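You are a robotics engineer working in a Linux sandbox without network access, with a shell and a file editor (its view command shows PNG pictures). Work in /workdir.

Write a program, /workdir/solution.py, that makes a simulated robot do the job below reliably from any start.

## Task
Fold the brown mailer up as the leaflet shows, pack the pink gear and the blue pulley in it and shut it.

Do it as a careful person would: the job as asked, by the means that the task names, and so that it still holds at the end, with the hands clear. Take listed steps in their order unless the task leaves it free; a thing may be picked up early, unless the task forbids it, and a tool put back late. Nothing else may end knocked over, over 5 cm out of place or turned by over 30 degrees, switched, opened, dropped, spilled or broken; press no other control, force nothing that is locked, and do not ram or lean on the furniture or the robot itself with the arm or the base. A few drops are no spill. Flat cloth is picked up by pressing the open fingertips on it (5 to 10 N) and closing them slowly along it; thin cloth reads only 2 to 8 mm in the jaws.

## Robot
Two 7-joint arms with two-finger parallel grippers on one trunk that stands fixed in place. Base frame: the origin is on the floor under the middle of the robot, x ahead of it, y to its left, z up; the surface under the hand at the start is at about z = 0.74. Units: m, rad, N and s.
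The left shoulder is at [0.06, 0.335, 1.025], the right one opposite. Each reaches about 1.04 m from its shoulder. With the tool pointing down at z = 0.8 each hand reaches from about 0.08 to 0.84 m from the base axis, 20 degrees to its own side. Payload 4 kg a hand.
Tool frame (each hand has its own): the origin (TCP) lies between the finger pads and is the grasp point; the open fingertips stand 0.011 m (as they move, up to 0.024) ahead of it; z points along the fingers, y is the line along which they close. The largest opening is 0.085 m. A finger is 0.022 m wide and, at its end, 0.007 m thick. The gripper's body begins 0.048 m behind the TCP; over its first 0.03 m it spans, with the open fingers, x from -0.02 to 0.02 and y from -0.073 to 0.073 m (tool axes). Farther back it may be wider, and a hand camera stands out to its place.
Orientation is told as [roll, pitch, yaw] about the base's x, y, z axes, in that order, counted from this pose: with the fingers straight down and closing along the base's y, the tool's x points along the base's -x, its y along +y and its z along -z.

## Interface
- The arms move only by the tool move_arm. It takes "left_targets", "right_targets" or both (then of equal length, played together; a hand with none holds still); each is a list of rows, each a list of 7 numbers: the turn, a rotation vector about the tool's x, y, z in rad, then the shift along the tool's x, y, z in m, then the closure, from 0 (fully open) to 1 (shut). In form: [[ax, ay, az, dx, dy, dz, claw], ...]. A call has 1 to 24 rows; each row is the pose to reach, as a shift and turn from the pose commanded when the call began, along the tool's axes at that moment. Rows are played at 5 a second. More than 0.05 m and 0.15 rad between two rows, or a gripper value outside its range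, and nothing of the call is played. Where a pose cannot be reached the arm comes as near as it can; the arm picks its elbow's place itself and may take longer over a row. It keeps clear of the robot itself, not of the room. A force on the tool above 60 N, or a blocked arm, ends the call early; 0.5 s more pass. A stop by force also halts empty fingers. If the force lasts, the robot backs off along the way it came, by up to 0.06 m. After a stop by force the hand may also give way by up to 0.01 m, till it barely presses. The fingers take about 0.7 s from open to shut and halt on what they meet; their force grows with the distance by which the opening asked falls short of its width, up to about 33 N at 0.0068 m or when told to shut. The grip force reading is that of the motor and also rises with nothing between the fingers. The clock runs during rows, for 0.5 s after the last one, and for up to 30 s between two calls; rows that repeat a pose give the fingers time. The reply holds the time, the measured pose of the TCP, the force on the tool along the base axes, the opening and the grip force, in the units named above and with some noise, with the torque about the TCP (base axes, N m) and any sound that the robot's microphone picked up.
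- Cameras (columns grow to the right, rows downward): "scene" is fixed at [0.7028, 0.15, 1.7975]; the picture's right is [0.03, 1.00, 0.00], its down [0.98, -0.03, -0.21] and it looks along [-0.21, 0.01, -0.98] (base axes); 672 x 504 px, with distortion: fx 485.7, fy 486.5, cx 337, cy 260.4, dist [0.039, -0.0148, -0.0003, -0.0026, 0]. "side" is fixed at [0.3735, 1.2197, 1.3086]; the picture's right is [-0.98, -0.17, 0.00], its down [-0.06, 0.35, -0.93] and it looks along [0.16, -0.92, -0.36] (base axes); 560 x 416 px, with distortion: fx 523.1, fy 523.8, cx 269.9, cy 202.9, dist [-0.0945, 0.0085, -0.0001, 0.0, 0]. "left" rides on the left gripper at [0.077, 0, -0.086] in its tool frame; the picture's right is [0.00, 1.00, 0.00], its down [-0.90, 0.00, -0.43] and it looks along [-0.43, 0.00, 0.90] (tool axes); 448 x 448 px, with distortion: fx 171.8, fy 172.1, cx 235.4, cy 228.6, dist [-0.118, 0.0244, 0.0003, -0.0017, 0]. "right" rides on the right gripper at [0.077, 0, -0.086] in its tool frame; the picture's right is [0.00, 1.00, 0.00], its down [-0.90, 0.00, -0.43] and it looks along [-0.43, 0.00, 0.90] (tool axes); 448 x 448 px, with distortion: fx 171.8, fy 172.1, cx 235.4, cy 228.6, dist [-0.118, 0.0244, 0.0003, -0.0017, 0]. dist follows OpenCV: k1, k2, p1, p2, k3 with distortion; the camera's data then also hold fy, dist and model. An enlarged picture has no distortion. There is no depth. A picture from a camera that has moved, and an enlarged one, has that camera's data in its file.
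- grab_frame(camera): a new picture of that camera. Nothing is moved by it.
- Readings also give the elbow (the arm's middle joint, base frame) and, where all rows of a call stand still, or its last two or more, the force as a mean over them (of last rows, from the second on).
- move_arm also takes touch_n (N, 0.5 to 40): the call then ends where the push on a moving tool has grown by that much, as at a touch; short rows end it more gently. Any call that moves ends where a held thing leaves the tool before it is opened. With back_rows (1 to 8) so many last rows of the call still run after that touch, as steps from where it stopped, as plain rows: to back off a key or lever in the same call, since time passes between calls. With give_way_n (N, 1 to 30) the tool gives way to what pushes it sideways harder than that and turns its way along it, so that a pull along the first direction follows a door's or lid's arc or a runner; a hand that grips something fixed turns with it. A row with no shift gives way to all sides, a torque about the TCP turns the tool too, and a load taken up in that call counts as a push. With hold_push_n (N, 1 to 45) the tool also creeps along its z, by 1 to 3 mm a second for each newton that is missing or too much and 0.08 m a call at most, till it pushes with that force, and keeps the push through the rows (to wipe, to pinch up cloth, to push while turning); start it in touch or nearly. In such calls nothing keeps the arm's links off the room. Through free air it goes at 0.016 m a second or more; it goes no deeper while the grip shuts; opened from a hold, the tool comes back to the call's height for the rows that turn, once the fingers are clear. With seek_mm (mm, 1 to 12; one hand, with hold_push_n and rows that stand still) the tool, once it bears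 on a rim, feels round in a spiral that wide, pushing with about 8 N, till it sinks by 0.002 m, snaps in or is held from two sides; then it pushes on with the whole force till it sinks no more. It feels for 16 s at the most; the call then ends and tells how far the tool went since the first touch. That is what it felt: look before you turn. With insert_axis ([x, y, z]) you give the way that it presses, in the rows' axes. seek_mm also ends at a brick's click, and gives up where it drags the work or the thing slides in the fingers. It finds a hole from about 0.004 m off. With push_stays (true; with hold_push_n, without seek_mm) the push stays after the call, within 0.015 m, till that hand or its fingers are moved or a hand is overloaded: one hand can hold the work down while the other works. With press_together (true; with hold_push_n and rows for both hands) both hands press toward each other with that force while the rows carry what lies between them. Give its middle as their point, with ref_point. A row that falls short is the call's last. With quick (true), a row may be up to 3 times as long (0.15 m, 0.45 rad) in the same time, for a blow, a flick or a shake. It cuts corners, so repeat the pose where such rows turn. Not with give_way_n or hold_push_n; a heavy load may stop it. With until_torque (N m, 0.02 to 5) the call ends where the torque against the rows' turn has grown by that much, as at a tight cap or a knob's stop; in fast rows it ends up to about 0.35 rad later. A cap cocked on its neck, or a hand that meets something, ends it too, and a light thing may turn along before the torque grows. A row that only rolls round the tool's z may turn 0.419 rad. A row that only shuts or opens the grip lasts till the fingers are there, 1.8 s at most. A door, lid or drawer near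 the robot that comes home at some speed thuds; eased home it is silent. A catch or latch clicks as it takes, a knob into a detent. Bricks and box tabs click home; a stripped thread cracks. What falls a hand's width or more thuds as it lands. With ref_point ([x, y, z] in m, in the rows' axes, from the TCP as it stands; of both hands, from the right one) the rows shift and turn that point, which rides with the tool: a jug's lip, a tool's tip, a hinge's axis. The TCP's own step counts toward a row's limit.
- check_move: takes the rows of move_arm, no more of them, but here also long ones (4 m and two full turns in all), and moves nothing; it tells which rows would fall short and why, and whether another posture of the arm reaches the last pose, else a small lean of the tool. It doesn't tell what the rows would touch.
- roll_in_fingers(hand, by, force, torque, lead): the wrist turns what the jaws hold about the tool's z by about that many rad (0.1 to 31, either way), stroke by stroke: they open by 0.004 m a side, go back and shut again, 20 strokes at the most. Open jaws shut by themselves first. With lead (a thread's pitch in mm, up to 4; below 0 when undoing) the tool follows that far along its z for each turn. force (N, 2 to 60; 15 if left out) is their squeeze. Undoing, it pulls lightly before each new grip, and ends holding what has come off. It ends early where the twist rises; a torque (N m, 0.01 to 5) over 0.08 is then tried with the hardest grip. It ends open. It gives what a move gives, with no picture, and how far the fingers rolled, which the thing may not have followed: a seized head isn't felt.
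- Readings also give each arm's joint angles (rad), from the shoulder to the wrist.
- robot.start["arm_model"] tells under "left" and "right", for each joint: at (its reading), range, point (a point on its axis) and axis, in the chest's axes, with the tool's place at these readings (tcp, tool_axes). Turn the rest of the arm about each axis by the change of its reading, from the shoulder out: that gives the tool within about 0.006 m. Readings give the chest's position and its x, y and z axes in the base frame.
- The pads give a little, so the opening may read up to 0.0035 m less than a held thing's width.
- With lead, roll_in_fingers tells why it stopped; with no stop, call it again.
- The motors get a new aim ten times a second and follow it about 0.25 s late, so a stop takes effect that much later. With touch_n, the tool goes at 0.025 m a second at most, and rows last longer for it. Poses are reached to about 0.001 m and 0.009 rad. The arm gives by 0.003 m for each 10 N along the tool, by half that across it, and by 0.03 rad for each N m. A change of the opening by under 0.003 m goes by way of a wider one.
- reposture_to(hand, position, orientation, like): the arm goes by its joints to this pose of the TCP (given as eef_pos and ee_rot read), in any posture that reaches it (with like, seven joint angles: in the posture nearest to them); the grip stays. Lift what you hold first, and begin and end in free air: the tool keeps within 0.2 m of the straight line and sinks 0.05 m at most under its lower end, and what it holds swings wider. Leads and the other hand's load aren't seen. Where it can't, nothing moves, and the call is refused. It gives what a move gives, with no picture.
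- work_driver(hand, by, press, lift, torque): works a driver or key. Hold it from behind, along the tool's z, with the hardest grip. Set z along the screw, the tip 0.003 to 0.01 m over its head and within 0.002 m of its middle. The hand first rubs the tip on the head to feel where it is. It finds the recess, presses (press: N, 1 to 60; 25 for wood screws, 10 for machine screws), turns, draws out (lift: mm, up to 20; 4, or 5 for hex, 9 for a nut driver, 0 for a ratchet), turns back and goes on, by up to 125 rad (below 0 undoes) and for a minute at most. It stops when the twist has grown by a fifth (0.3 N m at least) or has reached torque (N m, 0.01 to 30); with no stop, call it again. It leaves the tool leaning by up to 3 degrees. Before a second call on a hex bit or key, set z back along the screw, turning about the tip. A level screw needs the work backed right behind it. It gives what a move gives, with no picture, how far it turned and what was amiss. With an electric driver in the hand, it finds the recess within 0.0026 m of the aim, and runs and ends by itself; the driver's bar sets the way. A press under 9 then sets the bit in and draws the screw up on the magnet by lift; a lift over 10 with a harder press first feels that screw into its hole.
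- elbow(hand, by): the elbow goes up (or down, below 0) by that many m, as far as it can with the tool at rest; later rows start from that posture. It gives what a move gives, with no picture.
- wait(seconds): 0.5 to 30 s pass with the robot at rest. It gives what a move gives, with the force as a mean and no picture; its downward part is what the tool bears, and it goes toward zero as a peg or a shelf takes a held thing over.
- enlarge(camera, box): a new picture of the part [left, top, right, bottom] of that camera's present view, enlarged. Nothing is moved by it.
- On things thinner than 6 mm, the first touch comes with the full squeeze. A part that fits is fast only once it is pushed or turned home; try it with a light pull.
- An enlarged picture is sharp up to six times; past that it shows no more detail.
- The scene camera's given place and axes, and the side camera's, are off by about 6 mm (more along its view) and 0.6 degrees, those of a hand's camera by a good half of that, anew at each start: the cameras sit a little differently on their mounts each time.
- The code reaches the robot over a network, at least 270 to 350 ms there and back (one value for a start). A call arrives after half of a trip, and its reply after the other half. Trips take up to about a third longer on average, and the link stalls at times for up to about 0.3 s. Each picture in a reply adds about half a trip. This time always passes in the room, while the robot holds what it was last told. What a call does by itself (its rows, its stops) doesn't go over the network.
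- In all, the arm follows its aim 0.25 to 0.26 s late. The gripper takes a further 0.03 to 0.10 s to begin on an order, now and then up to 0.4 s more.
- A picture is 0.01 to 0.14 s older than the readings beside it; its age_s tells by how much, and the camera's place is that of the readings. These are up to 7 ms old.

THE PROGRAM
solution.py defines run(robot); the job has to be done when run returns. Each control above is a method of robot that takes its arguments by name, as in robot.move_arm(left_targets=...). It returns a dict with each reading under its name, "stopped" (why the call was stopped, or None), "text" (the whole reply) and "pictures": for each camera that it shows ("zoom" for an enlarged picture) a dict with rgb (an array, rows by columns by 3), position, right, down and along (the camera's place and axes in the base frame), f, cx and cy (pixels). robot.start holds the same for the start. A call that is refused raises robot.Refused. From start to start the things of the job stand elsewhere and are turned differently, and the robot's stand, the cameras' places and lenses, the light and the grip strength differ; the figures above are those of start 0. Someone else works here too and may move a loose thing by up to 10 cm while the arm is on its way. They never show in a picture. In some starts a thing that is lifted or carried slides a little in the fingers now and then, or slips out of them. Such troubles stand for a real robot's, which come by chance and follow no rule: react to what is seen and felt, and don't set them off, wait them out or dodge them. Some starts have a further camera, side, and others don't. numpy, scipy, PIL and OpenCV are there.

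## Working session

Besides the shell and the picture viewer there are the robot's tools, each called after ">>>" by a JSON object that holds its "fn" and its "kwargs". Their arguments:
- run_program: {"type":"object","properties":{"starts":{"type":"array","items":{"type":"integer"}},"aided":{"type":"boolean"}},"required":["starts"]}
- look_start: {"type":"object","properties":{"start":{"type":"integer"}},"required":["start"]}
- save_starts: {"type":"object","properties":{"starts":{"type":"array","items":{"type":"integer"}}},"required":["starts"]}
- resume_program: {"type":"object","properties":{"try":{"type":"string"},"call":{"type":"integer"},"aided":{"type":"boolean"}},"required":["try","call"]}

Start 0 reads:
time_s: 0.0
left_eef_pos: [0.4275, 0.1696, 1.0716]
left_ee_rot: [0.0, 0.0, 0.0]
left_force: [-0.1, -0.2, 0.6]
left_torque: [0.0, 0.03, -0.02]
left_opening: 0.0853
left_gripper_force: 0.1
left_joint angles: [-0.021, 0.267, -0.569, 1.51, 0.145, 1.407, 2.587]
left_elbow: [0.1672, 0.3408, 1.433]
right_eef_pos: [0.5059, -0.1974, 1.0471]
right_ee_rot: [0.0, 0.0, 0.0]
right_force: [0.9, 0.2, 0.1]
right_torque: [0.01, -0.01, 0.0]
right_opening: 0.0849
right_gripper_force: 0.0
right_joint angles: [-0.23, 0.515, -0.867, 1.356, 0.387, 1.445, 2.522]
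right_elbow: [0.2551, -0.3847, 1.3948]
chest position: [0.0, -0.0001, 1.0249]
chest axes: [[1.0, 0.0, 0.0], [0.0, 1.0, 0.0], [0.0, 0.0, 1.0]]
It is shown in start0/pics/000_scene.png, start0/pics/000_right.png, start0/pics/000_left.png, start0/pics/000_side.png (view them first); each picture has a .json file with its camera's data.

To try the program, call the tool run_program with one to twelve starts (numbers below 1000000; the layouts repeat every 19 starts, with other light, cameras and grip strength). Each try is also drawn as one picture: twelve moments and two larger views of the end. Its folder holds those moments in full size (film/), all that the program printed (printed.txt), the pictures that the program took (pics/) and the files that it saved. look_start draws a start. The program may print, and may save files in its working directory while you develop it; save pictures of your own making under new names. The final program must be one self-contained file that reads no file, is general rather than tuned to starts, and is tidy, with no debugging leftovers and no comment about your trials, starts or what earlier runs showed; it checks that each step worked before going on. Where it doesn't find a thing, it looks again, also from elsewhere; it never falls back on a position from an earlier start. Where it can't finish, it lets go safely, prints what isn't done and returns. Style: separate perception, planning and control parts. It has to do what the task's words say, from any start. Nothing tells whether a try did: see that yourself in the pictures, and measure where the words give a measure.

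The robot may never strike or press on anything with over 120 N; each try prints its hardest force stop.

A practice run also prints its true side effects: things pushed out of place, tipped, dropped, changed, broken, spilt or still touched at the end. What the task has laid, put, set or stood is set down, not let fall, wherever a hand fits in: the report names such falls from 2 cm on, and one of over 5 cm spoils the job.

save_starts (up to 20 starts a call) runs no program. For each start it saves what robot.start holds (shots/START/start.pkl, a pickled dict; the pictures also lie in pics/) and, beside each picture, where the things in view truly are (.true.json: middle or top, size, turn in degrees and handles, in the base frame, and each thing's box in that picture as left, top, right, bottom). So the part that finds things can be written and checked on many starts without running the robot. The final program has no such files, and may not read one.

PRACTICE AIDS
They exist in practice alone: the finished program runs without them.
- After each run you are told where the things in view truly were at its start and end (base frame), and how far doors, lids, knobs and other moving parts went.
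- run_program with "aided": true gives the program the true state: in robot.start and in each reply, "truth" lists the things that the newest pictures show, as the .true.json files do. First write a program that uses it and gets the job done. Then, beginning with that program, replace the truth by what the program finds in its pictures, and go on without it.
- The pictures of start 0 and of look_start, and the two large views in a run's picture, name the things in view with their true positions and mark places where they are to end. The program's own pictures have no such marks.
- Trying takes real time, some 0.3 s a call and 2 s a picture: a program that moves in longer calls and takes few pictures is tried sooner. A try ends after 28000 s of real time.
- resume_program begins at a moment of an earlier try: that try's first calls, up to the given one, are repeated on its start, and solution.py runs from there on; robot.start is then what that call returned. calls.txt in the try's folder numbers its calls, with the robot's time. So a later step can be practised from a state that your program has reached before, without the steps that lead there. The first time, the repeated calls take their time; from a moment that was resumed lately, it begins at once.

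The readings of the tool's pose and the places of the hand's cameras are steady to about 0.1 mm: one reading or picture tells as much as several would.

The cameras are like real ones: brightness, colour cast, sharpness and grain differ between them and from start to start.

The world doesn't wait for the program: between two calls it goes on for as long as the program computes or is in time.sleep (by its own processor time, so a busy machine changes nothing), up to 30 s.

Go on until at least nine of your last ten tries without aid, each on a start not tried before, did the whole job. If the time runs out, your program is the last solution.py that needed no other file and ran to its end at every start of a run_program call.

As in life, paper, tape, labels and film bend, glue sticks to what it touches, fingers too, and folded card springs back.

```bash
cd /workdir; ls -laR . | head -50; for f in start0/pics/*.json; do echo $f; cat $f; echo; done; nproc; free -g; python3 -c "import sys; print(sys.version)"; pip list 2>/dev/null
```

```text
.:
total 16
drwxr-xr-x  4 agent agent 4096 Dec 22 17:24 .
drwxr-xr-x 22 root  root  4096 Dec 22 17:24 ..
drwxr-xr-x  2 agent agent 4096 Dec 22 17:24 pics
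drwxr-xr-x  3 agent agent 4096 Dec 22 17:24 start0

./pics:
total 8
drwxr-xr-x 2 agent agent 4096 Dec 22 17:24 .
drwxr-xr-x 4 agent agent 4096 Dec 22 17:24 ..

./start0:
total 12
drwxr-xr-x 3 agent agent 4096 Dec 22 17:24 .
drwxr-xr-x 4 agent agent 4096 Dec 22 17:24 ..
drwxr-xr-x 2 agent agent 4096 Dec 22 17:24 pics

./start0/pics:
total 1452
drwxr-xr-x 2 agent agent   4096 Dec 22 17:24 .
drwxr-xr-x 3 agent agent   4096 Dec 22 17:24 ..
-rw-r--r-- 1 agent agent    273 Jan  1  1970 000_left.json
-rw-r--r-- 1 agent agent 310200 Jan  1  1970 000_left.png
-rw-r--r-- 1 agent agent    272 Jan  1  1970 000_right.json
-rw-r--r-- 1 agent agent 297040 Jan  1  1970 000_right.png
-rw-r--r-- 1 agent agent    273 Jan  1  1970 000_scene.json
-rw-r--r-- 1 agent agent 494896 Jan  1  1970 000_scene.png
-rw-r--r-- 1 agent agent    273 Jan  1  1970 000_side.json
-rw-r--r-- 1 agent agent 354435 Jan  1  1970 000_side.png
start0/pics/000_left.json
{"position": [0.3514, 0.1689, 1.1578], "right": [0.0006, 1.0, 0.0014], "down": [0.9032, -0.0011, 0.4292], "along": [0.4292, 0.0009, -0.9032], "f": 171.8, "cx": 235.4, "cy": 228.6, "fy": 172.1, "dist": [-0.118, 0.0244, 0.0003, -0.0017, 0], "model": "radial", "age_s": 0.103}
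start0/pics/000_right.json
{"position": [0.4303, -0.1985, 1.1334], "right": [0.0009, 1.0, 0.0012], "down": [0.903, -0.0013, 0.4296], "along": [0.4296, 0.0007, -0.903], "f": 171.8, "cx": 235.4, "cy": 228.6, "fy": 172.1, "dist": [-0.118, 0.0244, 0.0003, -0.0017, 0], "model": "radial", "age_s": 0.104}
start0/pics/000_scene.json
{"position": [0.7028, 0.15, 1.7975], "right": [0.0338, 0.9994, 0.0], "down": [0.9762, -0.033, -0.2145], "along": [-0.2144, 0.0072, -0.9767], "f": 485.7, "cx": 337.0, "cy": 260.4, "fy": 486.5, "dist": [0.039, -0.0148, -0.0003, -0.0026, 0], "model": "radial", "age_s": 0.088}
start0/pics/000_side.json
{"position": [0.3735, 1.2197, 1.3086], "right": [-0.985, -0.1724, 0.0], "down": [-0.062, 0.3543, -0.9331], "along": [0.1609, -0.9191, -0.3597], "f": 523.1, "cx": 269.9, "cy": 202.9, "fy": 523.8, "dist": [-0.0945, 0.0085, -0.0001, 0.0, 0], "model": "radial", "age_s": 0.099}
2
               total        used        free      shared  buff/cache   available
Mem:               3           0           3           0           0           3
Swap:              0           0           0
3.13.15 (main, Aug  5 2026, 12:25:43) [GCC 15.3.0]
```

View /workdir/start0/pics/000_scene.png

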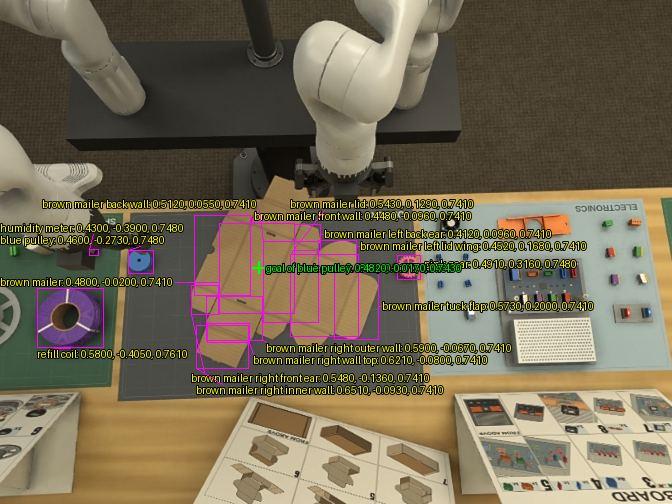

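View /workdir/start0/pics/000_right.png

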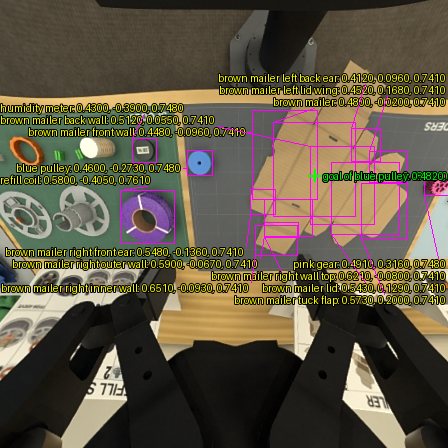

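View /workdir/start0/pics/000_left.png

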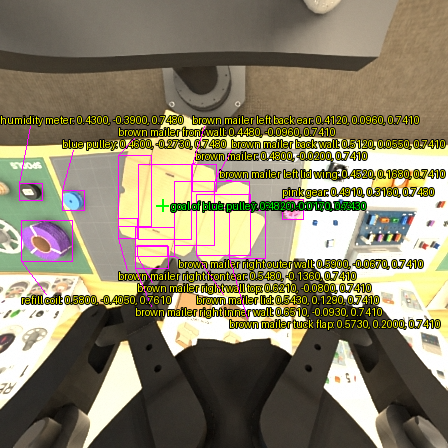

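View /workdir/start0/pics/000_side.png

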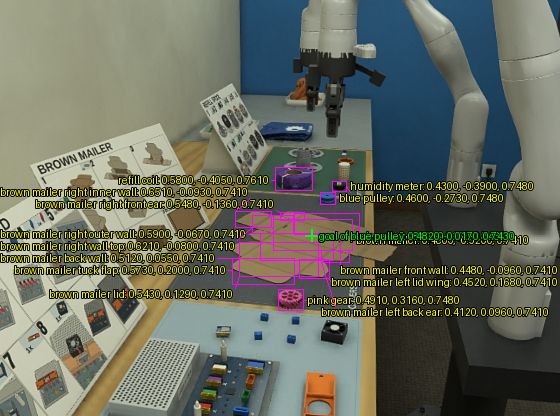

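>>> {"fn": "save_starts", "kwargs": {"starts": [0,1,2,3,4,5,6,7,8,9,10,11,12,13,14,15,16,17,18]}}

```text
shots/0: start.pkl, pics/000_scene.true.json, pics/000_right.true.json, pics/000_left.true.json, pics/000_side.true.json
shots/1: start.pkl, pics/000_scene.true.json, pics/000_right.true.json, pics/000_left.true.json, pics/000_side.true.json
shots/2: start.pkl, pics/000_scene.true.json, pics/000_right.true.json, pics/000_left.true.json, pics/000_side.true.json
shots/3: start.pkl, pics/000_scene.true.json, pics/000_right.true.json, pics/000_left.true.json, pics/000_side.true.json
shots/4: start.pkl, pics/000_scene.true.json, pics/000_right.true.json, pics/000_left.true.json, pics/000_side.true.json
shots/5: start.pkl, pics/000_scene.true.json, pics/000_right.true.json, pics/000_left.true.json, pics/000_side.true.json
shots/6: start.pkl, pics/000_scene.true.json, pics/000_right.true.json, pics/000_left.true.json, pics/000_side.true.json
shots/7: start.pkl, pics/000_scene.true.json, pics/000_right.true.json, pics/000_left.true.json, pics/000_side.true.json
shots/8: start.pkl, pics/000_scene.true.json, pics/000_right.true.json, pics/000_left.true.json, pics/000_side.true.json
shots/9: start.pkl, pics/000_scene.true.json, pics/000_right.true.json, pics/000_left.true.json, pics/000_side.true.json
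shots/10: start.pkl, pics/000_scene.true.json, pics/000_right.true.json, pics/000_left.true.json, pics/000_side.true.json
shots/11: start.pkl, pics/000_scene.true.json, pics/000_right.true.json, pics/000_left.true.json, pics/000_side.true.json
shots/12: start.pkl, pics/000_scene.true.json, pics/000_right.true.json, pics/000_left.true.json, pics/000_side.true.json
shots/13: start.pkl, pics/000_scene.true.json, pics/000_right.true.json, pics/000_left.true.json, pics/000_side.true.json
shots/14: start.pkl, pics/000_scene.true.json, pics/000_right.true.json, pics/000_left.true.json, pics/000_side.true.json
shots/15: start.pkl, pics/000_scene.true.json, pics/000_right.true.json, pics/000_left.true.json, pics/000_side.true.json
shots/16: start.pkl, pics/000_scene.true.json, pics/000_right.true.json, pics/000_left.true.json, pics/000_side.true.json
shots/17: start.pkl, pics/000_scene.true.json, pics/000_right.true.json, pics/000_left.true.json, pics/000_side.true.json
shots/18: start.pkl, pics/000_scene.true.json, pics/000_right.true.json, pics/000_left.true.json, pics/000_side.true.json
```

```bash
cd /workdir; ls -la shots/0 shots/0/pics; for f in shots/0/pics/*scene.true.json shots/0/pics/*right.true.json; do echo $f; cat $f; echo; done; python3 -c "
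import pickle
d=pickle.load(open('shots/0/start.pkl','rb'))
for k,v in d.items():
    if k=='pictures':
        for c,p in v.items(): print(c,{a:(b if a!='rgb' else b.shape) for a,b in p.items()})
    else: print(k,v)
"; python3 -c "
import cv2, scipy, numpy, PIL; print(cv2.__version__, scipy.__version__, numpy.__version__, PIL.__version__)
import importlib
for m in ['matplotlib','mujoco','numba','sklearn','skimage','torch']:
    try: importlib.import_module(m); print(m,'ok')
    except Exception as e: print(m,'no')
"
```

```text
shots/0:
total 2872
drwxr-xr-x  3 agent agent    4096 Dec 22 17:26 .
drwxr-xr-x 21 agent agent    4096 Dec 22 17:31 ..
drwxr-xr-x  2 agent agent    4096 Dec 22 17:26 pics
-rw-r--r--  1 agent agent 2924602 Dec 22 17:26 start.pkl

shots/0/pics:
total 1412
drwxr-xr-x 2 agent agent   4096 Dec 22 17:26 .
drwxr-xr-x 3 agent agent   4096 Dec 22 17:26 ..
-rw-r--r-- 1 agent agent    273 Jan  1  1970 000_left.json
-rw-r--r-- 1 agent agent 298708 Jan  1  1970 000_left.png
-rw-r--r-- 1 agent agent   3345 Jan  1  1970 000_left.true.json
-rw-r--r-- 1 agent agent    272 Jan  1  1970 000_right.json
-rw-r--r-- 1 agent agent 280906 Jan  1  1970 000_right.png
-rw-r--r-- 1 agent agent   3351 Jan  1  1970 000_right.true.json
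-rw-r--r-- 1 agent agent    273 Jan  1  1970 000_scene.json
-rw-r--r-- 1 agent agent 476361 Jan  1  1970 000_scene.png
-rw-r--r-- 1 agent agent   3348 Jan  1  1970 000_scene.true.json
-rw-r--r-- 1 agent agent    273 Jan  1  1970 000_side.json
-rw-r--r-- 1 agent agent 340438 Jan  1  1970 000_side.png
-rw-r--r-- 1 agent agent   3351 Jan  1  1970 000_side.true.json
shots/0/pics/000_scene.true.json
{"time_s": 0.0, "things": [{"name": "brown mailer", "centre": [0.48, -0.02, 0.741], "size": [0.176, 0.103, 0.003], "yaw": -23.0, "tilt": 0, "foot_top_z": [0.74, 0.743], "box": [219, 223, 294, 313]}, {"name": "pink gear", "centre": [0.491, 0.316, 0.748], "size": [0.049, 0.048, 0.017], "yaw": -117.0, "tilt": 0, "foot_top_z": [0.74, 0.757], "box": [397, 255, 420, 279]}, {"name": "brown mailer inside", "top": [0.482, -0.017, 0.743], "size": [0.132, 0.076], "yaw": -23.0}, {"name": "blue pulley", "centre": [0.46, -0.273, 0.748], "size": [0.046, 0.046, 0.017], "yaw": -47.0, "tilt": 0, "foot_top_z": [0.74, 0.757], "box": [128, 250, 153, 273]}, {"name": "brown mailer right front ear", "centre": [0.548, -0.136, 0.741], "handles": [[0.565, -0.139, 0.741]], "moves": "turns", "axis": [-0.39, -0.92, 0.0], "pivot": [0.526, -0.13, 0.741], "now": -0.0, "shut_open": [90.0, 0.0], "box": [191, 285, 218, 314]}, {"name": "brown mailer front wall", "centre": [0.448, -0.096, 0.741], "moves": "turns", "axis": [-0.92, 0.39, 0.0], "pivot": [0.46, -0.068, 0.741], "now": 0.0, "shut_open": [90.0, 0.0], "box": [194, 215, 250, 295]}, {"name": "brown mailer left lid wing", "centre": [0.452, 0.168, 0.741], "handles": [[0.436, 0.186, 0.741]], "moves": "turns", "axis": [0.39, 0.92, 0.0], "pivot": [0.472, 0.158, 0.741], "now": 0.0, "shut_open": [90.0, 0.0], "box": [318, 240, 356, 269]}, {"name": "brown mailer left back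 ear", "centre": [0.412, 0.096, 0.741], "handles": [[0.395, 0.099, 0.741]], "moves": "turns", "axis": [0.39, 0.92, 0.0], "pivot": [0.434, 0.089, 0.741], "now": 0.0, "shut_open": [90.0, 0.0], "box": [294, 224, 320, 250]}, {"name": "brown mailer right outer wall", "centre": [0.59, -0.067, 0.741], "moves": "turns", "axis": [-0.39, -0.92, 0.0], "pivot": [0.561, -0.055, 0.741], "now": -0.0, "shut_open": [90.0, 0.0], "box": [206, 296, 262, 340]}, {"name": "brown mailer right wall top", "centre": [0.621, -0.08, 0.741], "moves": "turns", "axis": [-0.39, -0.92, 0.0], "pivot": [0.618, -0.078, 0.741], "now": -0.0, "shut_open": [90.0, 0.0], "box": [207, 323, 249, 342]}, {"name": "brown mailer lid", "centre": [0.543, 0.129, 0.741], "moves": "turns", "axis": [0.92, -0.39, 0.0], "pivot": [0.524, 0.083, 0.741], "now": -0.0, "shut_open": [90.0, 0.0], "box": [290, 254, 358, 336]}, {"name": "brown mailer right inner wall", "centre": [0.651, -0.093, 0.741], "handles": [[0.672, -0.101, 0.741]], "moves": "turns", "axis": [-0.39, -0.92, 0.0], "pivot": [0.624, -0.081, 0.741], "now": -0.0, "shut_open": [90.0, 0.0], "box": [196, 325, 248, 368]}, {"name": "brown mailer back wall", "centre": [0.512, 0.055, 0.741], "moves": "turns", "axis": [0.92, -0.39, 0.0], "pivot": [0.5, 0.027, 0.741], "now": -0.0, "shut_open": [90.0, 0.0], "box": [263, 241, 318, 322]}, {"name": "refill coil", "centre": [0.58, -0.405, 0.761], "size": [0.116, 0.116, 0.042], "yaw": -90.0, "tilt": 0, "foot_top_z": [0.74, 0.782], "box": [37, 288, 103, 347]}, {"name": "brown mailer tuck flap", "centre": [0.573, 0.2, 0.741], "handles": [[0.581, 0.218, 0.741]], "moves": "turns", "axis": [0.92, -0.39, 0.0], "pivot": [0.563, 0.175, 0.741], "now": -0.0, "shut_open": [90.0, 0.0], "box": [334, 272, 378, 339]}, {"name": "humidity meter", "centre":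 [0.43, -0.39, 0.748], "size": [0.045, 0.045, 0.017], "yaw": -90.0, "tilt": 0, "foot_top_z": [0.74, 0.757], "box": [89, 249, 98, 255]}]}
shots/0/pics/000_right.true.json
{"time_s": 0.0, "things": [{"name": "brown mailer", "centre": [0.48, -0.02, 0.741], "size": [0.176, 0.103, 0.003], "yaw": -23.0, "tilt": 0, "foot_top_z": [0.74, 0.743], "box": [273, 122, 355, 216]}, {"name": "pink gear", "centre": [0.491, 0.316, 0.748], "size": [0.049, 0.048, 0.017], "yaw": -117.0, "tilt": 0, "foot_top_z": [0.74, 0.757], "box": [424, 174, 452, 195]}, {"name": "brown mailer inside", "top": [0.482, -0.017, 0.743], "size": [0.132, 0.076], "yaw": -23.0}, {"name": "blue pulley", "centre": [0.46, -0.273, 0.748], "size": [0.046, 0.046, 0.017], "yaw": -47.0, "tilt": 0, "foot_top_z": [0.74, 0.757], "box": [187, 150, 212, 175]}, {"name": "brown mailer right front ear", "centre": [0.548, -0.136, 0.741], "handles": [[0.565, -0.139, 0.741]], "moves": "turns", "axis": [-0.39, -0.92, 0.0], "pivot": [0.526, -0.13, 0.741], "now": -0.0, "shut_open": [90.0, 0.0], "box": [250, 189, 275, 214]}, {"name": "brown mailer front wall", "centre": [0.448, -0.096, 0.741], "moves": "turns", "axis": [-0.92, 0.39, 0.0], "pivot": [0.46, -0.068, 0.741], "now": 0.0, "shut_open": [90.0, 0.0], "box": [252, 110, 317, 199]}, {"name": "brown mailer left lid wing", "centre": [0.452, 0.168, 0.741], "handles": [[0.436, 0.186, 0.741]], "moves": "turns", "axis": [0.39, 0.92, 0.0], "pivot": [0.472, 0.158, 0.741], "now": 0.0, "shut_open": [90.0, 0.0], "box": [369, 151, 406, 182]}, {"name": "brown mailer left back ear", "centre": [0.412, 0.096, 0.741], "handles": [[0.395, 0.099, 0.741]], "moves": "turns", "axis": [0.39, 0.92, 0.0], "pivot": [0.434, 0.089, 0.741], "now": 0.0, "shut_open": [90.0, 0.0], "box": [351, 128, 380, 161]}, {"name":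 "brown mailer right outer wall", "centre": [0.59, -0.067, 0.741], "moves": "turns", "axis": [-0.39, -0.92, 0.0], "pivot": [0.561, -0.055, 0.741], "now": -0.0, "shut_open": [90.0, 0.0], "box": [264, 199, 312, 236]}, {"name": "brown mailer right wall top", "centre": [0.621, -0.08, 0.741], "moves": "turns", "axis": [-0.39, -0.92, 0.0], "pivot": [0.618, -0.078, 0.741], "now": -0.0, "shut_open": [90.0, 0.0], "box": [264, 222, 298, 237]}, {"name": "brown mailer lid", "centre": [0.543, 0.129, 0.741], "moves": "turns", "axis": [0.92, -0.39, 0.0], "pivot": [0.524, 0.083, 0.741], "now": -0.0, "shut_open": [90.0, 0.0], "box": [331, 162, 399, 234]}, {"name": "brown mailer right inner wall", "centre": [0.651, -0.093, 0.741], "handles": [[0.672, -0.101, 0.741]], "moves": "turns", "axis": [-0.39, -0.92, 0.0], "pivot": [0.624, -0.081, 0.741], "now": -0.0, "shut_open": [90.0, 0.0], "box": [255, 225, 297, 255]}, {"name": "brown mailer back wall", "centre": [0.512, 0.055, 0.741], "moves": "turns", "axis": [0.92, -0.39, 0.0], "pivot": [0.5, 0.027, 0.741], "now": -0.0, "shut_open": [90.0, 0.0], "box": [310, 146, 374, 224]}, {"name": "refill coil", "centre": [0.58, -0.405, 0.761], "size": [0.116, 0.116, 0.042], "yaw": -90.0, "tilt": 0, "foot_top_z": [0.74, 0.782], "box": [120, 190, 174, 243]}, {"name": "brown mailer tuck flap", "centre": [0.573, 0.2, 0.741], "handles": [[0.581, 0.218, 0.741]], "moves": "turns", "axis": [0.92, -0.39, 0.0], "pivot": [0.563, 0.175, 0.741], "now": -0.0, "shut_open": [90.0, 0.0], "box": [361, 183, 407, 238]}, {"name": "humidity meter", "centre": [0.43, -0.39, 0.748], "size": [0.045, 0.045, 0.017], "yaw": -90.0, "tilt": 0, "foot_top_z": [0.74, 0.757], "box": [132, 138, 156, 162]}]}
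stopped None
text time_s: 0.0
left_eef_pos: [0.4275, 0.1696, 1.0716]
left_ee_rot: [0.0, 0.0, 0.0]
left_force: [-0.1, -0.2, 0.6]
left_torque: [0.0, 0.03, -0.02]
left_opening: 0.0853
left_gripper_force: 0.1
left_joint angles: [-0.021, 0.267, -0.569, 1.51, 0.145, 1.407, 2.587]
left_elbow: [0.1672, 0.3408, 1.433]
right_eef_pos: [0.5059, -0.1974, 1.0471]
right_ee_rot: [0.0, 0.0, 0.0]
right_force: [0.9, 0.2, 0.1]
right_torque: [0.01, -0.01, 0.0]
right_opening: 0.0849
right_gripper_force: 0.0
right_joint angles: [-0.23, 0.515, -0.867, 1.356, 0.387, 1.445, 2.522]
right_elbow: [0.2551, -0.3847, 1.3948]
chest position: [0.0, -0.0001, 1.0249]
chest axes: [[1.0, 0.0, 0.0], [0.0, 1.0, 0.0], [0.0, 0.0, 1.0]]
time_s 0.0
left_eef_pos [0.4275, 0.1696, 1.0716]
left_ee_rot [0.0, 0.0, 0.0]
left_force [-0.1, -0.2, 0.6]
left_torque [0.0, 0.03, -0.02]
left_opening 0.0853
left_gripper_force 0.1
left_joint angles [-0.021, 0.267, -0.569, 1.51, 0.145, 1.407, 2.587]
left_elbow [0.1672, 0.3408, 1.433]
right_eef_pos [0.5059, -0.1974, 1.0471]
right_ee_rot [0.0, 0.0, 0.0]
right_force [0.9, 0.2, 0.1]
right_torque [0.01, -0.01, 0.0]
right_opening 0.0849
right_gripper_force 0.0
right_joint angles [-0.23, 0.515, -0.867, 1.356, 0.387, 1.445, 2.522]
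right_elbow [0.2551, -0.3847, 1.3948]
chest position [0.0, -0.0001, 1.0249]
chest axes [[1.0, 0.0, 0.0], [0.0, 1.0, 0.0], [0.0, 0.0, 1.0]]
scene {'position': array([0.7028, 0.15  , 1.7975]), 'right': array([0.0338, 0.9994, 0.    ]), 'down': array([ 0.9762, -0.033 , -0.2145]), 'along': array([-0.2144,  0.0072, -0.9767]), 'f': 485.7, 'cx': 337.0, 'cy': 260.4, 'fy': 486.5, 'dist': array([ 0.039 , -0.0148, -0.0003, -0.0026,  0.    ]), 'model': 'radial', 'age_s': 0.088, 'rgb': (504, 672, 3)}
right {'position': array([ 0.4303, -0.1985,  1.1334]), 'right': array([9.0e-04, 1.0e+00, 1.2e-03]), 'down': array([ 0.903 , -0.0013,  0.4296]), 'along': array([ 4.296e-01,  7.000e-04, -9.030e-01]), 'f': 171.8, 'cx': 235.4, 'cy': 228.6, 'fy': 172.1, 'dist': array([-0.118 ,  0.0244,  0.0003, -0.0017,  0.    ]), 'model': 'radial', 'age_s': 0.104, 'rgb': (448, 448, 3)}
left {'position': array([0.3514, 0.1689, 1.1578]), 'right': array([6.0e-04, 1.0e+00, 1.4e-03]), 'down': array([ 0.9032, -0.0011,  0.4292]), 'along': array([ 4.292e-01,  9.000e-04, -9.032e-01]), 'f': 171.8, 'cx': 235.4, 'cy': 228.6, 'fy': 172.1, 'dist': array([-0.118 ,  0.0244,  0.0003, -0.0017,  0.    ]), 'model': 'radial', 'age_s': 0.103, 'rgb': (448, 448, 3)}
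side {'position': array([0.3735, 1.2197, 1.3086]), 'right': array([-0.985 , -0.1724,  0.    ]), 'down': array([-0.062 ,  0.3543, -0.9331]), 'along': array([ 0.1609, -0.9191, -0.3597]), 'f': 523.1, 'cx': 269.9, 'cy': 202.9, 'fy': 523.8, 'dist': array([-0.0945,  0.0085, -0.0001,  0.    ,  0.    ]), 'model': 'radial', 'age_s': 0.099, 'rgb': (416, 560, 3)}
arm_model {'left': {'at': [-0.02077, 0.26616, -0.56845, 1.51006, 0.14416, 1.40708, 2.5864], 'range': [[-3.05433, 3.05433], [-2.19911, 2.19911], [-3.05433, 3.05433], [0.03491, 2.53073], [-3.05433, 3.05433], [-2.04204, 2.04204], [-3.05433, 3.05433]], 'point': [[0.06, 0.33, -0.1284], [0.0599, 0.3354, 0.0], [0.1151, 0.3429, 0.203], [0.1672, 0.3386, 0.4068], [0.3388, 0.2248, 0.3738], [0.4275, 0.1695, 0.3566], [0.4275, 0.1694, 0.1891]], 'axis': [[0.0, 0.0, -1.0], [-0.0208, 0.9998, 0.0], [0.2631, 0.0055, 0.9648], [0.5017, 0.8533, -0.1417], [0.8385, -0.52, -0.1628], [0.5271, 0.8498, 0.0001], [0.0001, 0.0001, -1.0]], 'slides': [False, False, False, False, False, False, False], 'tcp': [0.4275, 0.1694, 0.0471], 'tool_axes': [[-1.0, 0.0, -0.0001], [0.0, 1.0, 0.0001], [0.0001, 0.0001, -1.0]]}, 'right': {'at': [-0.23038, 0.51417, -0.86725, 1.35577, 0.38764, 1.44531, 2.52252], 'range': [[-3.05433, 3.05433], [-2.19911, 2.19911], [-3.05433, 3.05433], [0.03491, 2.53073], [-3.05433, 3.05433], [-2.04204, 2.04204], [-3.05433, 3.05433]], 'point': [[0.06, -0.33, -0.1284], [0.0588, -0.3352, 0.0], [0.158, -0.3651, 0.1832], [0.2556, -0.3837, 0.3688], [0.4208, -0.2587, 0.3451], [0.5063, -0.1976, 0.3318], [0.5063, -0.1975, 0.1644]], 'axis': [[0.0, 0.0, 1.0], [0.2283, 0.9736, 0.0], [-0.4788, 0.1123, -0.8707], [-0.4987, 0.7815, 0.375], [-0.8081, -0.5757, 0.1251], [-0.5802, 0.8144, -0.0001], [-0.0002, 0.0, 1.0]], 'slides': [False, False, False, False, False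, False, False], 'tcp': [0.5063, -0.1974, 0.0223], 'tool_axes': [[-1.0, 0.0, -0.0002], [0.0, 1.0, 0.0], [0.0002, 0.0, -1.0]]}}
4.12.0 1.16.1 2.3.5 12.3.0
matplotlib no
mujoco ok
numba no
sklearn no
skimage no
torch no
```

```bash
cd /workdir; mkdir -p my; cat > my/mont.py <<'E'
import cv2, numpy as np, sys
def mont(files, cols, out, scale=1.0, labels=None):
    ims=[cv2.imread(f) if isinstance(f,str) else f for f in files]
    ims=[cv2.resize(i,None,fx=scale,fy=scale,interpolation=cv2.INTER_CUBIC if scale>1 else cv2.INTER_AREA) for i in ims]
    h=max(i.shape[0] for i in ims); w=max(i.shape[1] for i in ims)
    rows=(len(ims)+cols-1)//cols
    M=np.zeros((rows*h,cols*w,3),np.uint8)
    for k,i in enumerate(ims):
        i=i.copy()
        if labels: cv2.putText(i,str(labels[k]),(4,16),cv2.FONT_HERSHEY_SIMPLEX,0.5,(0,255,255),1,cv2.LINE_AA)
        M[(k//cols)*h:(k//cols)*h+i.shape[0],(k%cols)*w:(k%cols)*w+i.shape[1]]=i
    cv2.imwrite(out,M)
E
python3 -c "
import sys; sys.path.insert(0,'my')
from mont import *
mont([f'shots/{i}/pics/000_scene.png' for i in range(9)],3,'my/m1.png',0.9,list(range(9)))
mont([f'shots/{i}/pics/000_scene.png' for i in range(9,19)],4,'my/m2.png',0.7,list(range(9,19)))
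import json
for i in range(19):
    t=json.load(open(f'shots/{i}/pics/000_scene.true.json'))['things']
    print(i,[(x['name'],x.get('centre',x.get('top')),x.get('size'),x.get('yaw')) for x in t if x['name'] in('brown mailer','pink gear','blue pulley','brown mailer inside')])
import mujoco; print(mujoco.__version__)
"
```

```text
0 [('brown mailer', [0.48, -0.02, 0.741], [0.176, 0.103, 0.003], -23.0), ('pink gear', [0.491, 0.316, 0.748], [0.049, 0.048, 0.017], -117.0), ('brown mailer inside', [0.482, -0.017, 0.743], [0.132, 0.076], -23.0), ('blue pulley', [0.46, -0.273, 0.748], [0.046, 0.046, 0.017], -47.0)]
1 [('brown mailer', [0.442, -0.028, 0.741], [0.176, 0.103, 0.003], -79.0), ('pink gear', [0.668, 0.164, 0.748], [0.049, 0.048, 0.017], -8.0), ('brown mailer inside', [0.446, -0.027, 0.743], [0.132, 0.076], -79.0), ('blue pulley', [0.696, -0.239, 0.748], [0.046, 0.046, 0.017], 82.0)]
2 [('brown mailer', [0.406, 0.007, 0.741], [0.176, 0.103, 0.003], -94.0), ('pink gear', [0.58, 0.185, 0.748], [0.049, 0.048, 0.017], -122.0), ('brown mailer inside', [0.41, 0.006, 0.743], [0.132, 0.076], -94.0), ('blue pulley', [0.69, -0.21, 0.748], [0.046, 0.046, 0.017], 51.0)]
3 [('brown mailer', [0.488, -0.082, 0.741], [0.176, 0.103, 0.003], -58.0), ('pink gear', [0.369, 0.232, 0.748], [0.049, 0.048, 0.017], 98.0), ('brown mailer inside', [0.491, -0.08, 0.743], [0.132, 0.076], -58.0), ('blue pulley', [0.483, -0.364, 0.748], [0.046, 0.046, 0.017], 163.0)]
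4 [('brown mailer', [0.432, 0.0, 0.741], [0.176, 0.103, 0.003], -79.0), ('pink gear', [0.36, 0.316, 0.748], [0.049, 0.048, 0.017], 160.0), ('brown mailer inside', [0.436, 0.001, 0.743], [0.132, 0.076], -79.0), ('blue pulley', [0.333, -0.246, 0.748], [0.046, 0.046, 0.017], 138.0)]
5 [('brown mailer', [0.45, -0.091, 0.741], [0.176, 0.103, 0.003], 39.0), ('pink gear', [0.381, 0.245, 0.748], [0.049, 0.048, 0.017], -135.0), ('brown mailer inside', [0.447, -0.088, 0.743], [0.132, 0.076], 39.0), ('blue pulley', [0.553, -0.294, 0.748], [0.046, 0.046, 0.017], -2.0)]
6 [('brown mailer', [0.519, 0.026, 0.741], [0.176, 0.103, 0.003], -161.0), ('pink gear', [0.439, 0.256, 0.748], [0.049, 0.048, 0.017], -23.0), ('brown mailer inside', [0.52, 0.022, 0.743], [0.132, 0.076], -161.0), ('blue pulley', [0.599, -0.291, 0.748], [0.046, 0.046, 0.017], 149.0)]
7 [('brown mailer', [0.617, 0.019, 0.741], [0.176, 0.103, 0.003], -146.0), ('pink gear', [0.475, 0.304, 0.748], [0.049, 0.048, 0.017], 144.0), ('brown mailer inside', [0.619, 0.015, 0.743], [0.132, 0.076], -146.0), ('blue pulley', [0.519, -0.222, 0.748], [0.046, 0.046, 0.017], 173.0)]
8 [('brown mailer', [0.351, -0.033, 0.741], [0.176, 0.103, 0.003], -54.0), ('pink gear', [0.445, 0.259, 0.748], [0.049, 0.048, 0.017], 57.0), ('brown mailer inside', [0.354, -0.03, 0.743], [0.132, 0.076], -54.0), ('blue pulley', [0.495, -0.288, 0.748], [0.046, 0.046, 0.017], 24.0)]
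9 [('brown mailer', [0.477, 0.092, 0.741], [0.176, 0.103, 0.003], -165.0), ('pink gear', [0.355, 0.247, 0.748], [0.049, 0.048, 0.017], 118.0), ('brown mailer inside', [0.478, 0.088, 0.743], [0.132, 0.076], -165.0), ('blue pulley', [0.609, -0.22, 0.748], [0.046, 0.046, 0.017], 105.0)]
10 [('brown mailer', [0.697, 0.01, 0.741], [0.176, 0.103, 0.003], 126.0), ('pink gear', [0.671, 0.27, 0.748], [0.049, 0.048, 0.017], -151.0), ('brown mailer inside', [0.694, 0.008, 0.743], [0.132, 0.076], 126.0), ('blue pulley', [0.664, -0.3, 0.748], [0.046, 0.046, 0.017], -176.0)]
11 [('brown mailer', [0.411, -0.061, 0.741], [0.176, 0.103, 0.003], -100.0), ('pink gear', [0.571, 0.196, 0.748], [0.049, 0.048, 0.017], 41.0), ('brown mailer inside', [0.414, -0.062, 0.743], [0.132, 0.076], -100.0), ('blue pulley', [0.483, -0.286, 0.748], [0.046, 0.046, 0.017], 120.0)]
12 [('brown mailer', [0.428, -0.155, 0.741], [0.176, 0.103, 0.003], -84.0), ('pink gear', [0.59, 0.189, 0.748], [0.049, 0.048, 0.017], 163.0), ('brown mailer inside', [0.432, -0.155, 0.743], [0.132, 0.076], -84.0), ('blue pulley', [0.571, -0.362, 0.748], [0.046, 0.046, 0.017], 98.0)]
13 [('brown mailer', [0.437, -0.031, 0.741], [0.176, 0.103, 0.003], -76.0), ('pink gear', [0.351, 0.246, 0.748], [0.049, 0.048, 0.017], 98.0), ('brown mailer inside', [0.441, -0.03, 0.743], [0.132, 0.076], -76.0), ('blue pulley', [0.681, -0.244, 0.748], [0.046, 0.046, 0.017], -113.0)]
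14 [('brown mailer', [0.477, 0.011, 0.741], [0.176, 0.103, 0.003], -78.0), ('pink gear', [0.544, 0.239, 0.748], [0.049, 0.048, 0.017], 53.0), ('brown mailer inside', [0.481, 0.012, 0.743], [0.132, 0.076], -78.0), ('blue pulley', [0.465, -0.327, 0.748], [0.046, 0.046, 0.017], 107.0)]
15 [('brown mailer', [0.423, -0.152, 0.741], [0.176, 0.103, 0.003], -55.0), ('pink gear', [0.521, 0.181, 0.748], [0.049, 0.048, 0.017], 149.0), ('brown mailer inside', [0.426, -0.15, 0.743], [0.132, 0.076], -55.0), ('blue pulley', [0.336, -0.344, 0.748], [0.046, 0.046, 0.017], 29.0)]
16 [('brown mailer', [0.413, -0.039, 0.741], [0.176, 0.103, 0.003], -11.0), ('pink gear', [0.334, 0.245, 0.748], [0.049, 0.048, 0.017], -156.0), ('brown mailer inside', [0.414, -0.035, 0.743], [0.132, 0.076], -11.0), ('blue pulley', [0.405, -0.275, 0.748], [0.046, 0.046, 0.017], -31.0)]
17 [('brown mailer', [0.498, -0.115, 0.741], [0.176, 0.103, 0.003], -2.0), ('pink gear', [0.377, 0.264, 0.748], [0.049, 0.048, 0.017], -77.0), ('brown mailer inside', [0.498, -0.111, 0.743], [0.132, 0.076], -2.0), ('blue pulley', [0.317, -0.362, 0.748], [0.046, 0.046, 0.017], -170.0)]
18 [('brown mailer', [0.395, -0.067, 0.741], [0.176, 0.103, 0.003], -79.0), ('pink gear', [0.336, 0.233, 0.748], [0.049, 0.048, 0.017], 103.0), ('brown mailer inside', [0.399, -0.066, 0.743], [0.132, 0.076], -79.0), ('blue pulley', [0.625, -0.215, 0.748], [0.046, 0.046, 0.017], 32.0)]
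3.10.0
```

View /workdir/my/m1.png

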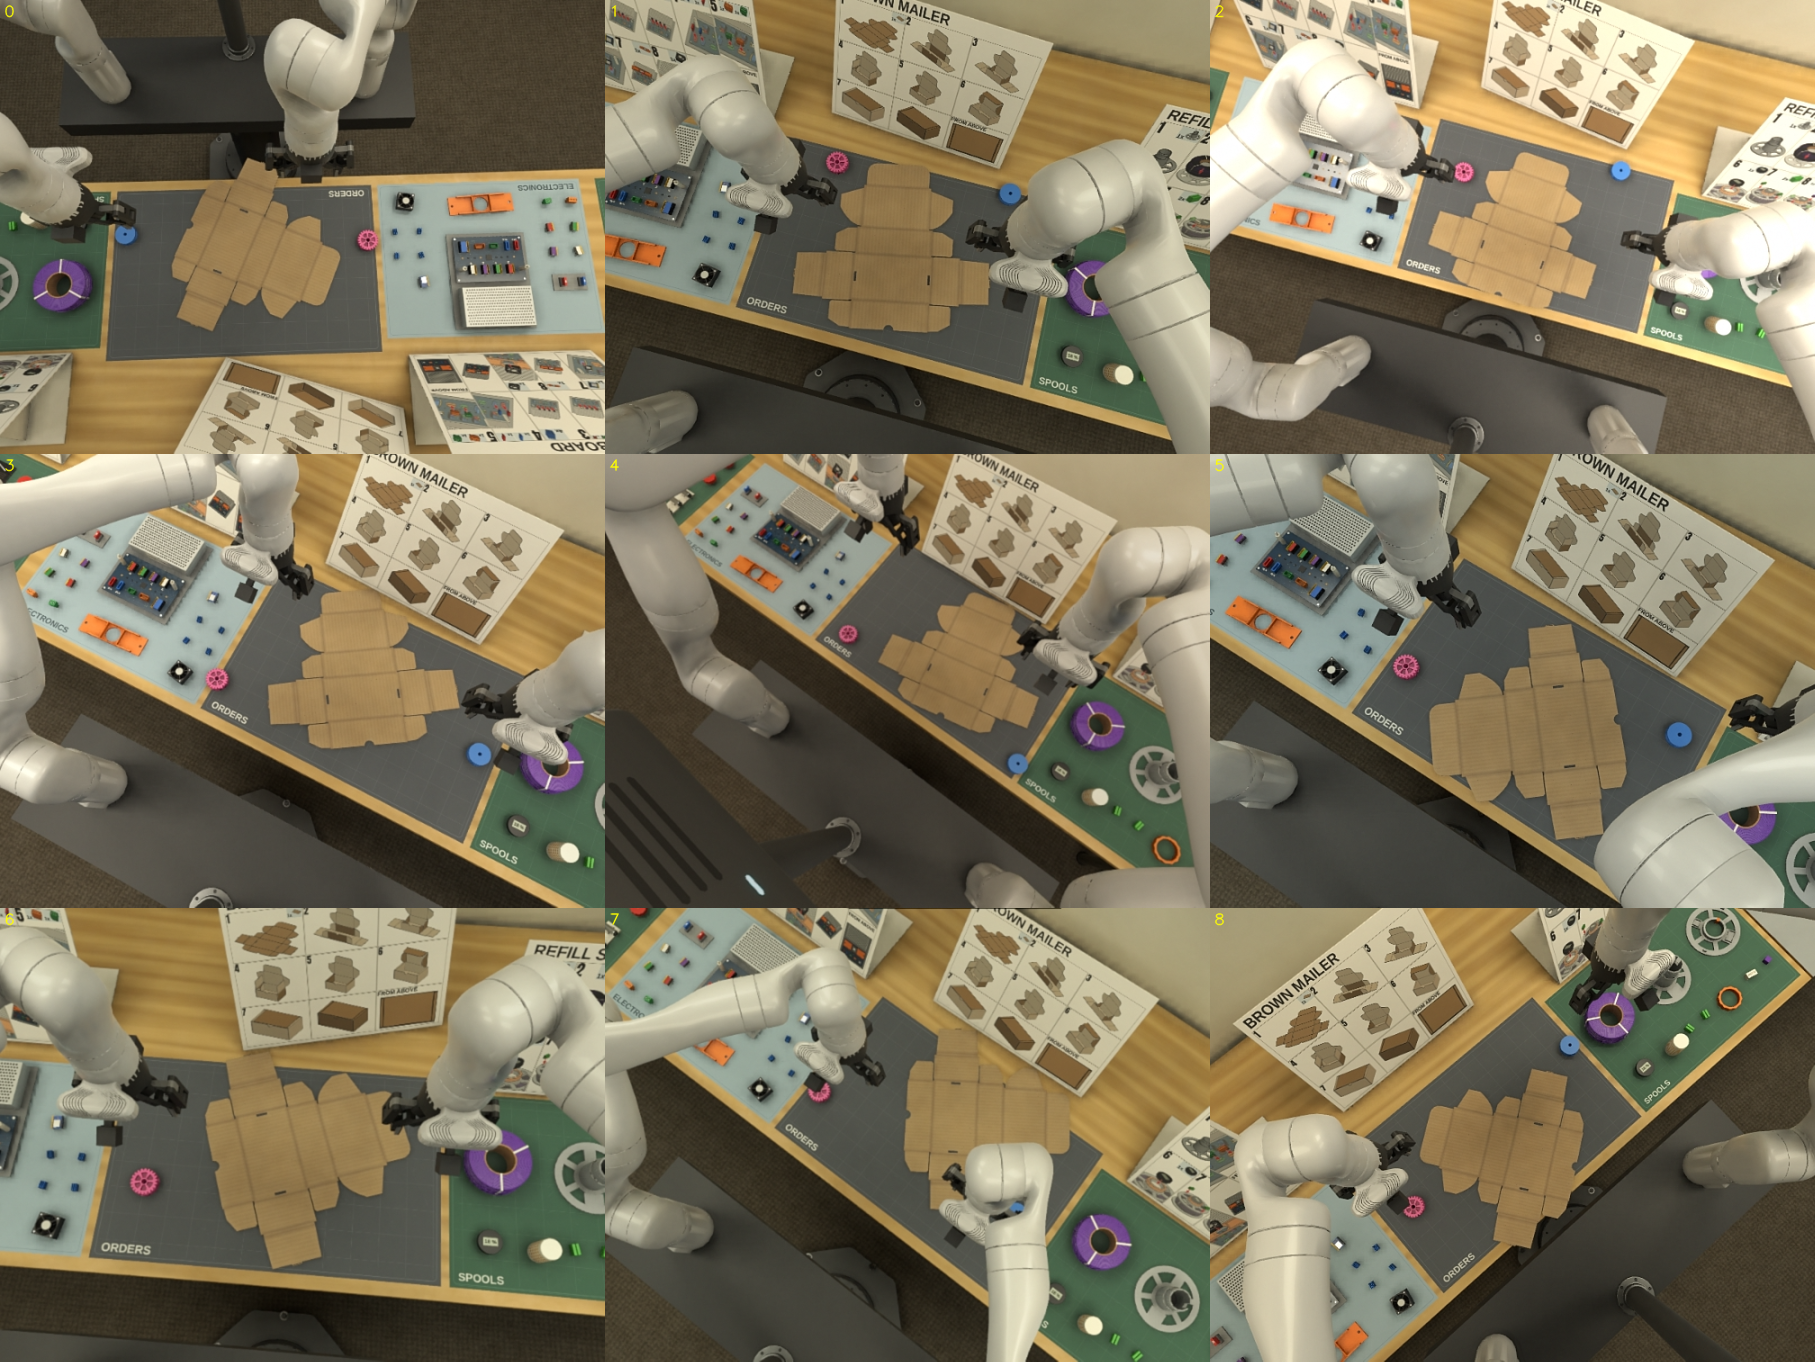

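View /workdir/my/m2.png

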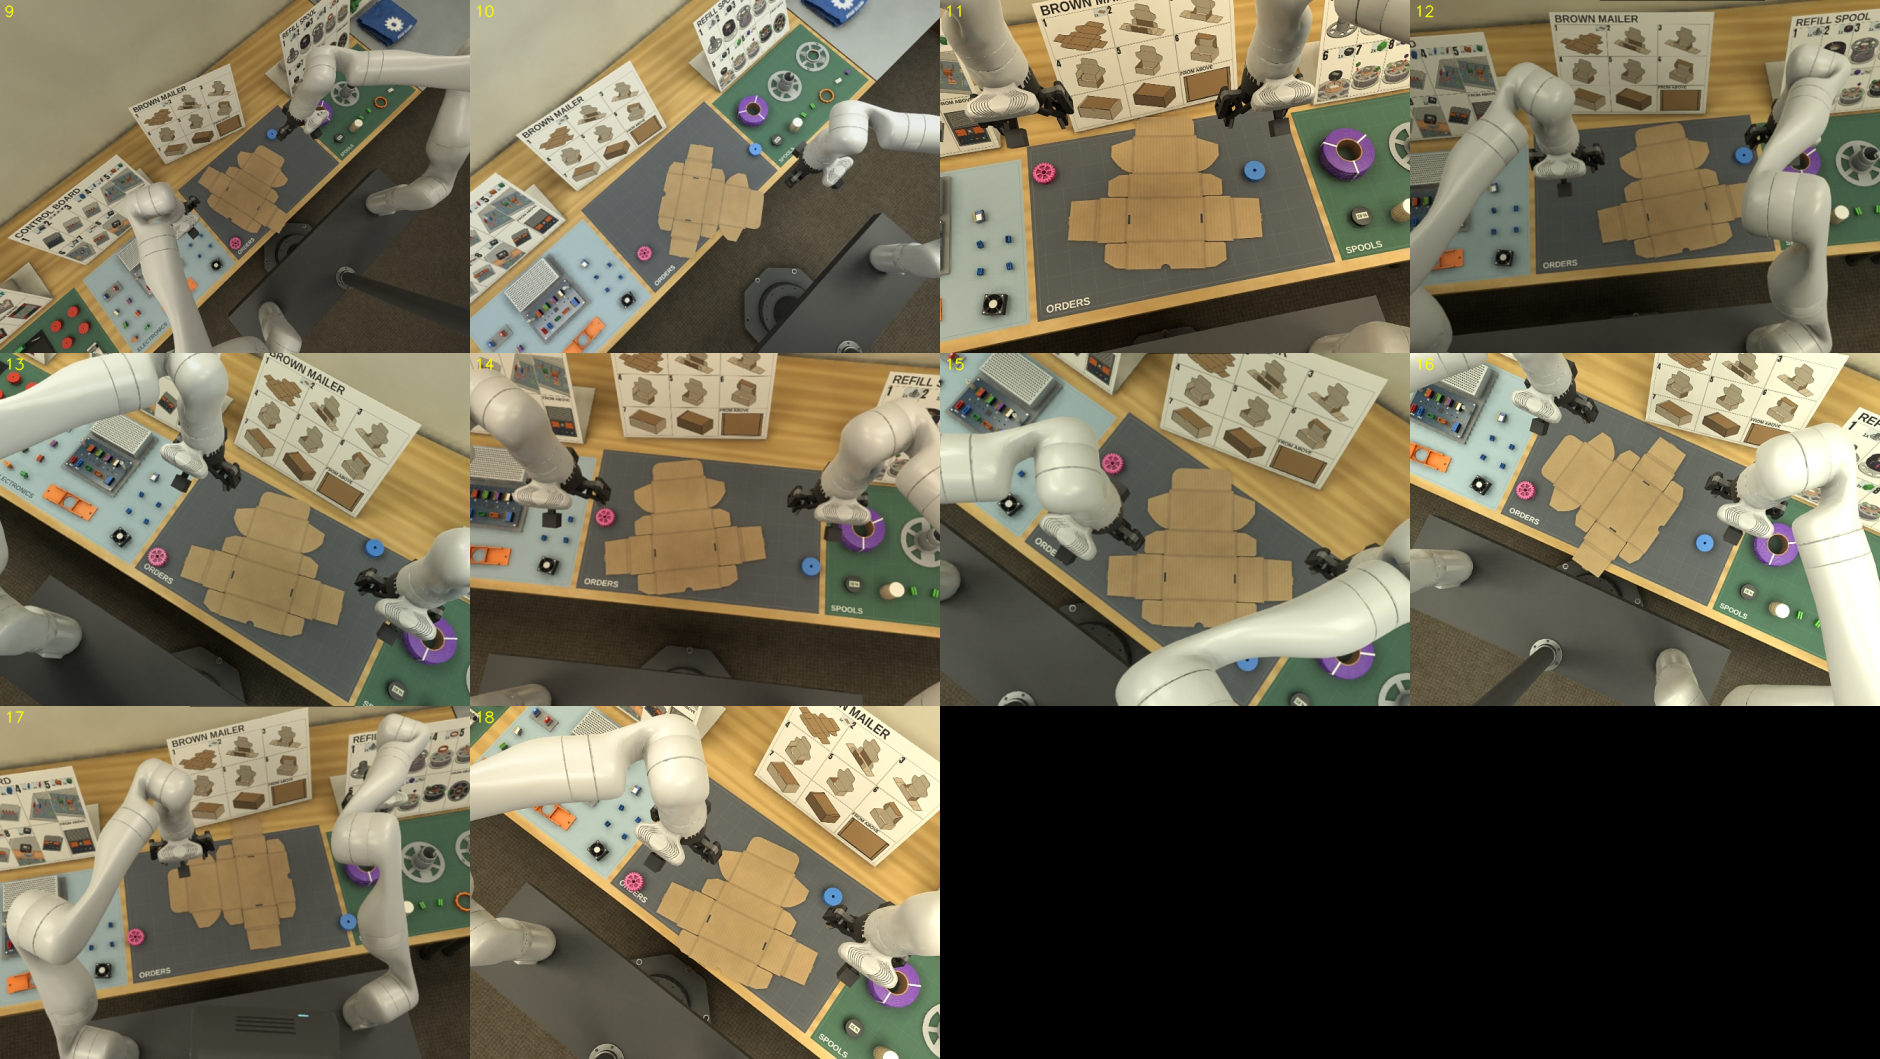

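```bash
cd /workdir; cat > solution.py <<'E'
import cv2, pickle
def run(robot):
    def z(cam, box, name):
        r = robot.enlarge(camera=cam, box=box)
        p = r['pictures']['zoom']
        print(name, {k:(v if k!='rgb' else v.shape) for k,v in p.items()})
        cv2.imwrite(name+'.png', p['rgb'][:,:,::-1])
    z('scene',[240,0,500,195],'leaf_all')
    z('scene',[255,10,385,110],'leaf_a')
    z('scene',[350,20,480,120],'leaf_b')
    z('scene',[250,60,380,160],'leaf_c')
    z('scene',[340,85,470,185],'leaf_d')
    z('scene',[195,175,445,375],'blank')
    z('scene',[200,260,320,350],'blank_l')
    z('scene',[320,260,440,350],'blank_r')
    z('scene',[250,175,400,285],'blank_t')
    for t in robot.start['truth'] if 'truth' in robot.start else []: print(t)
E
```

```text
(no output)
```

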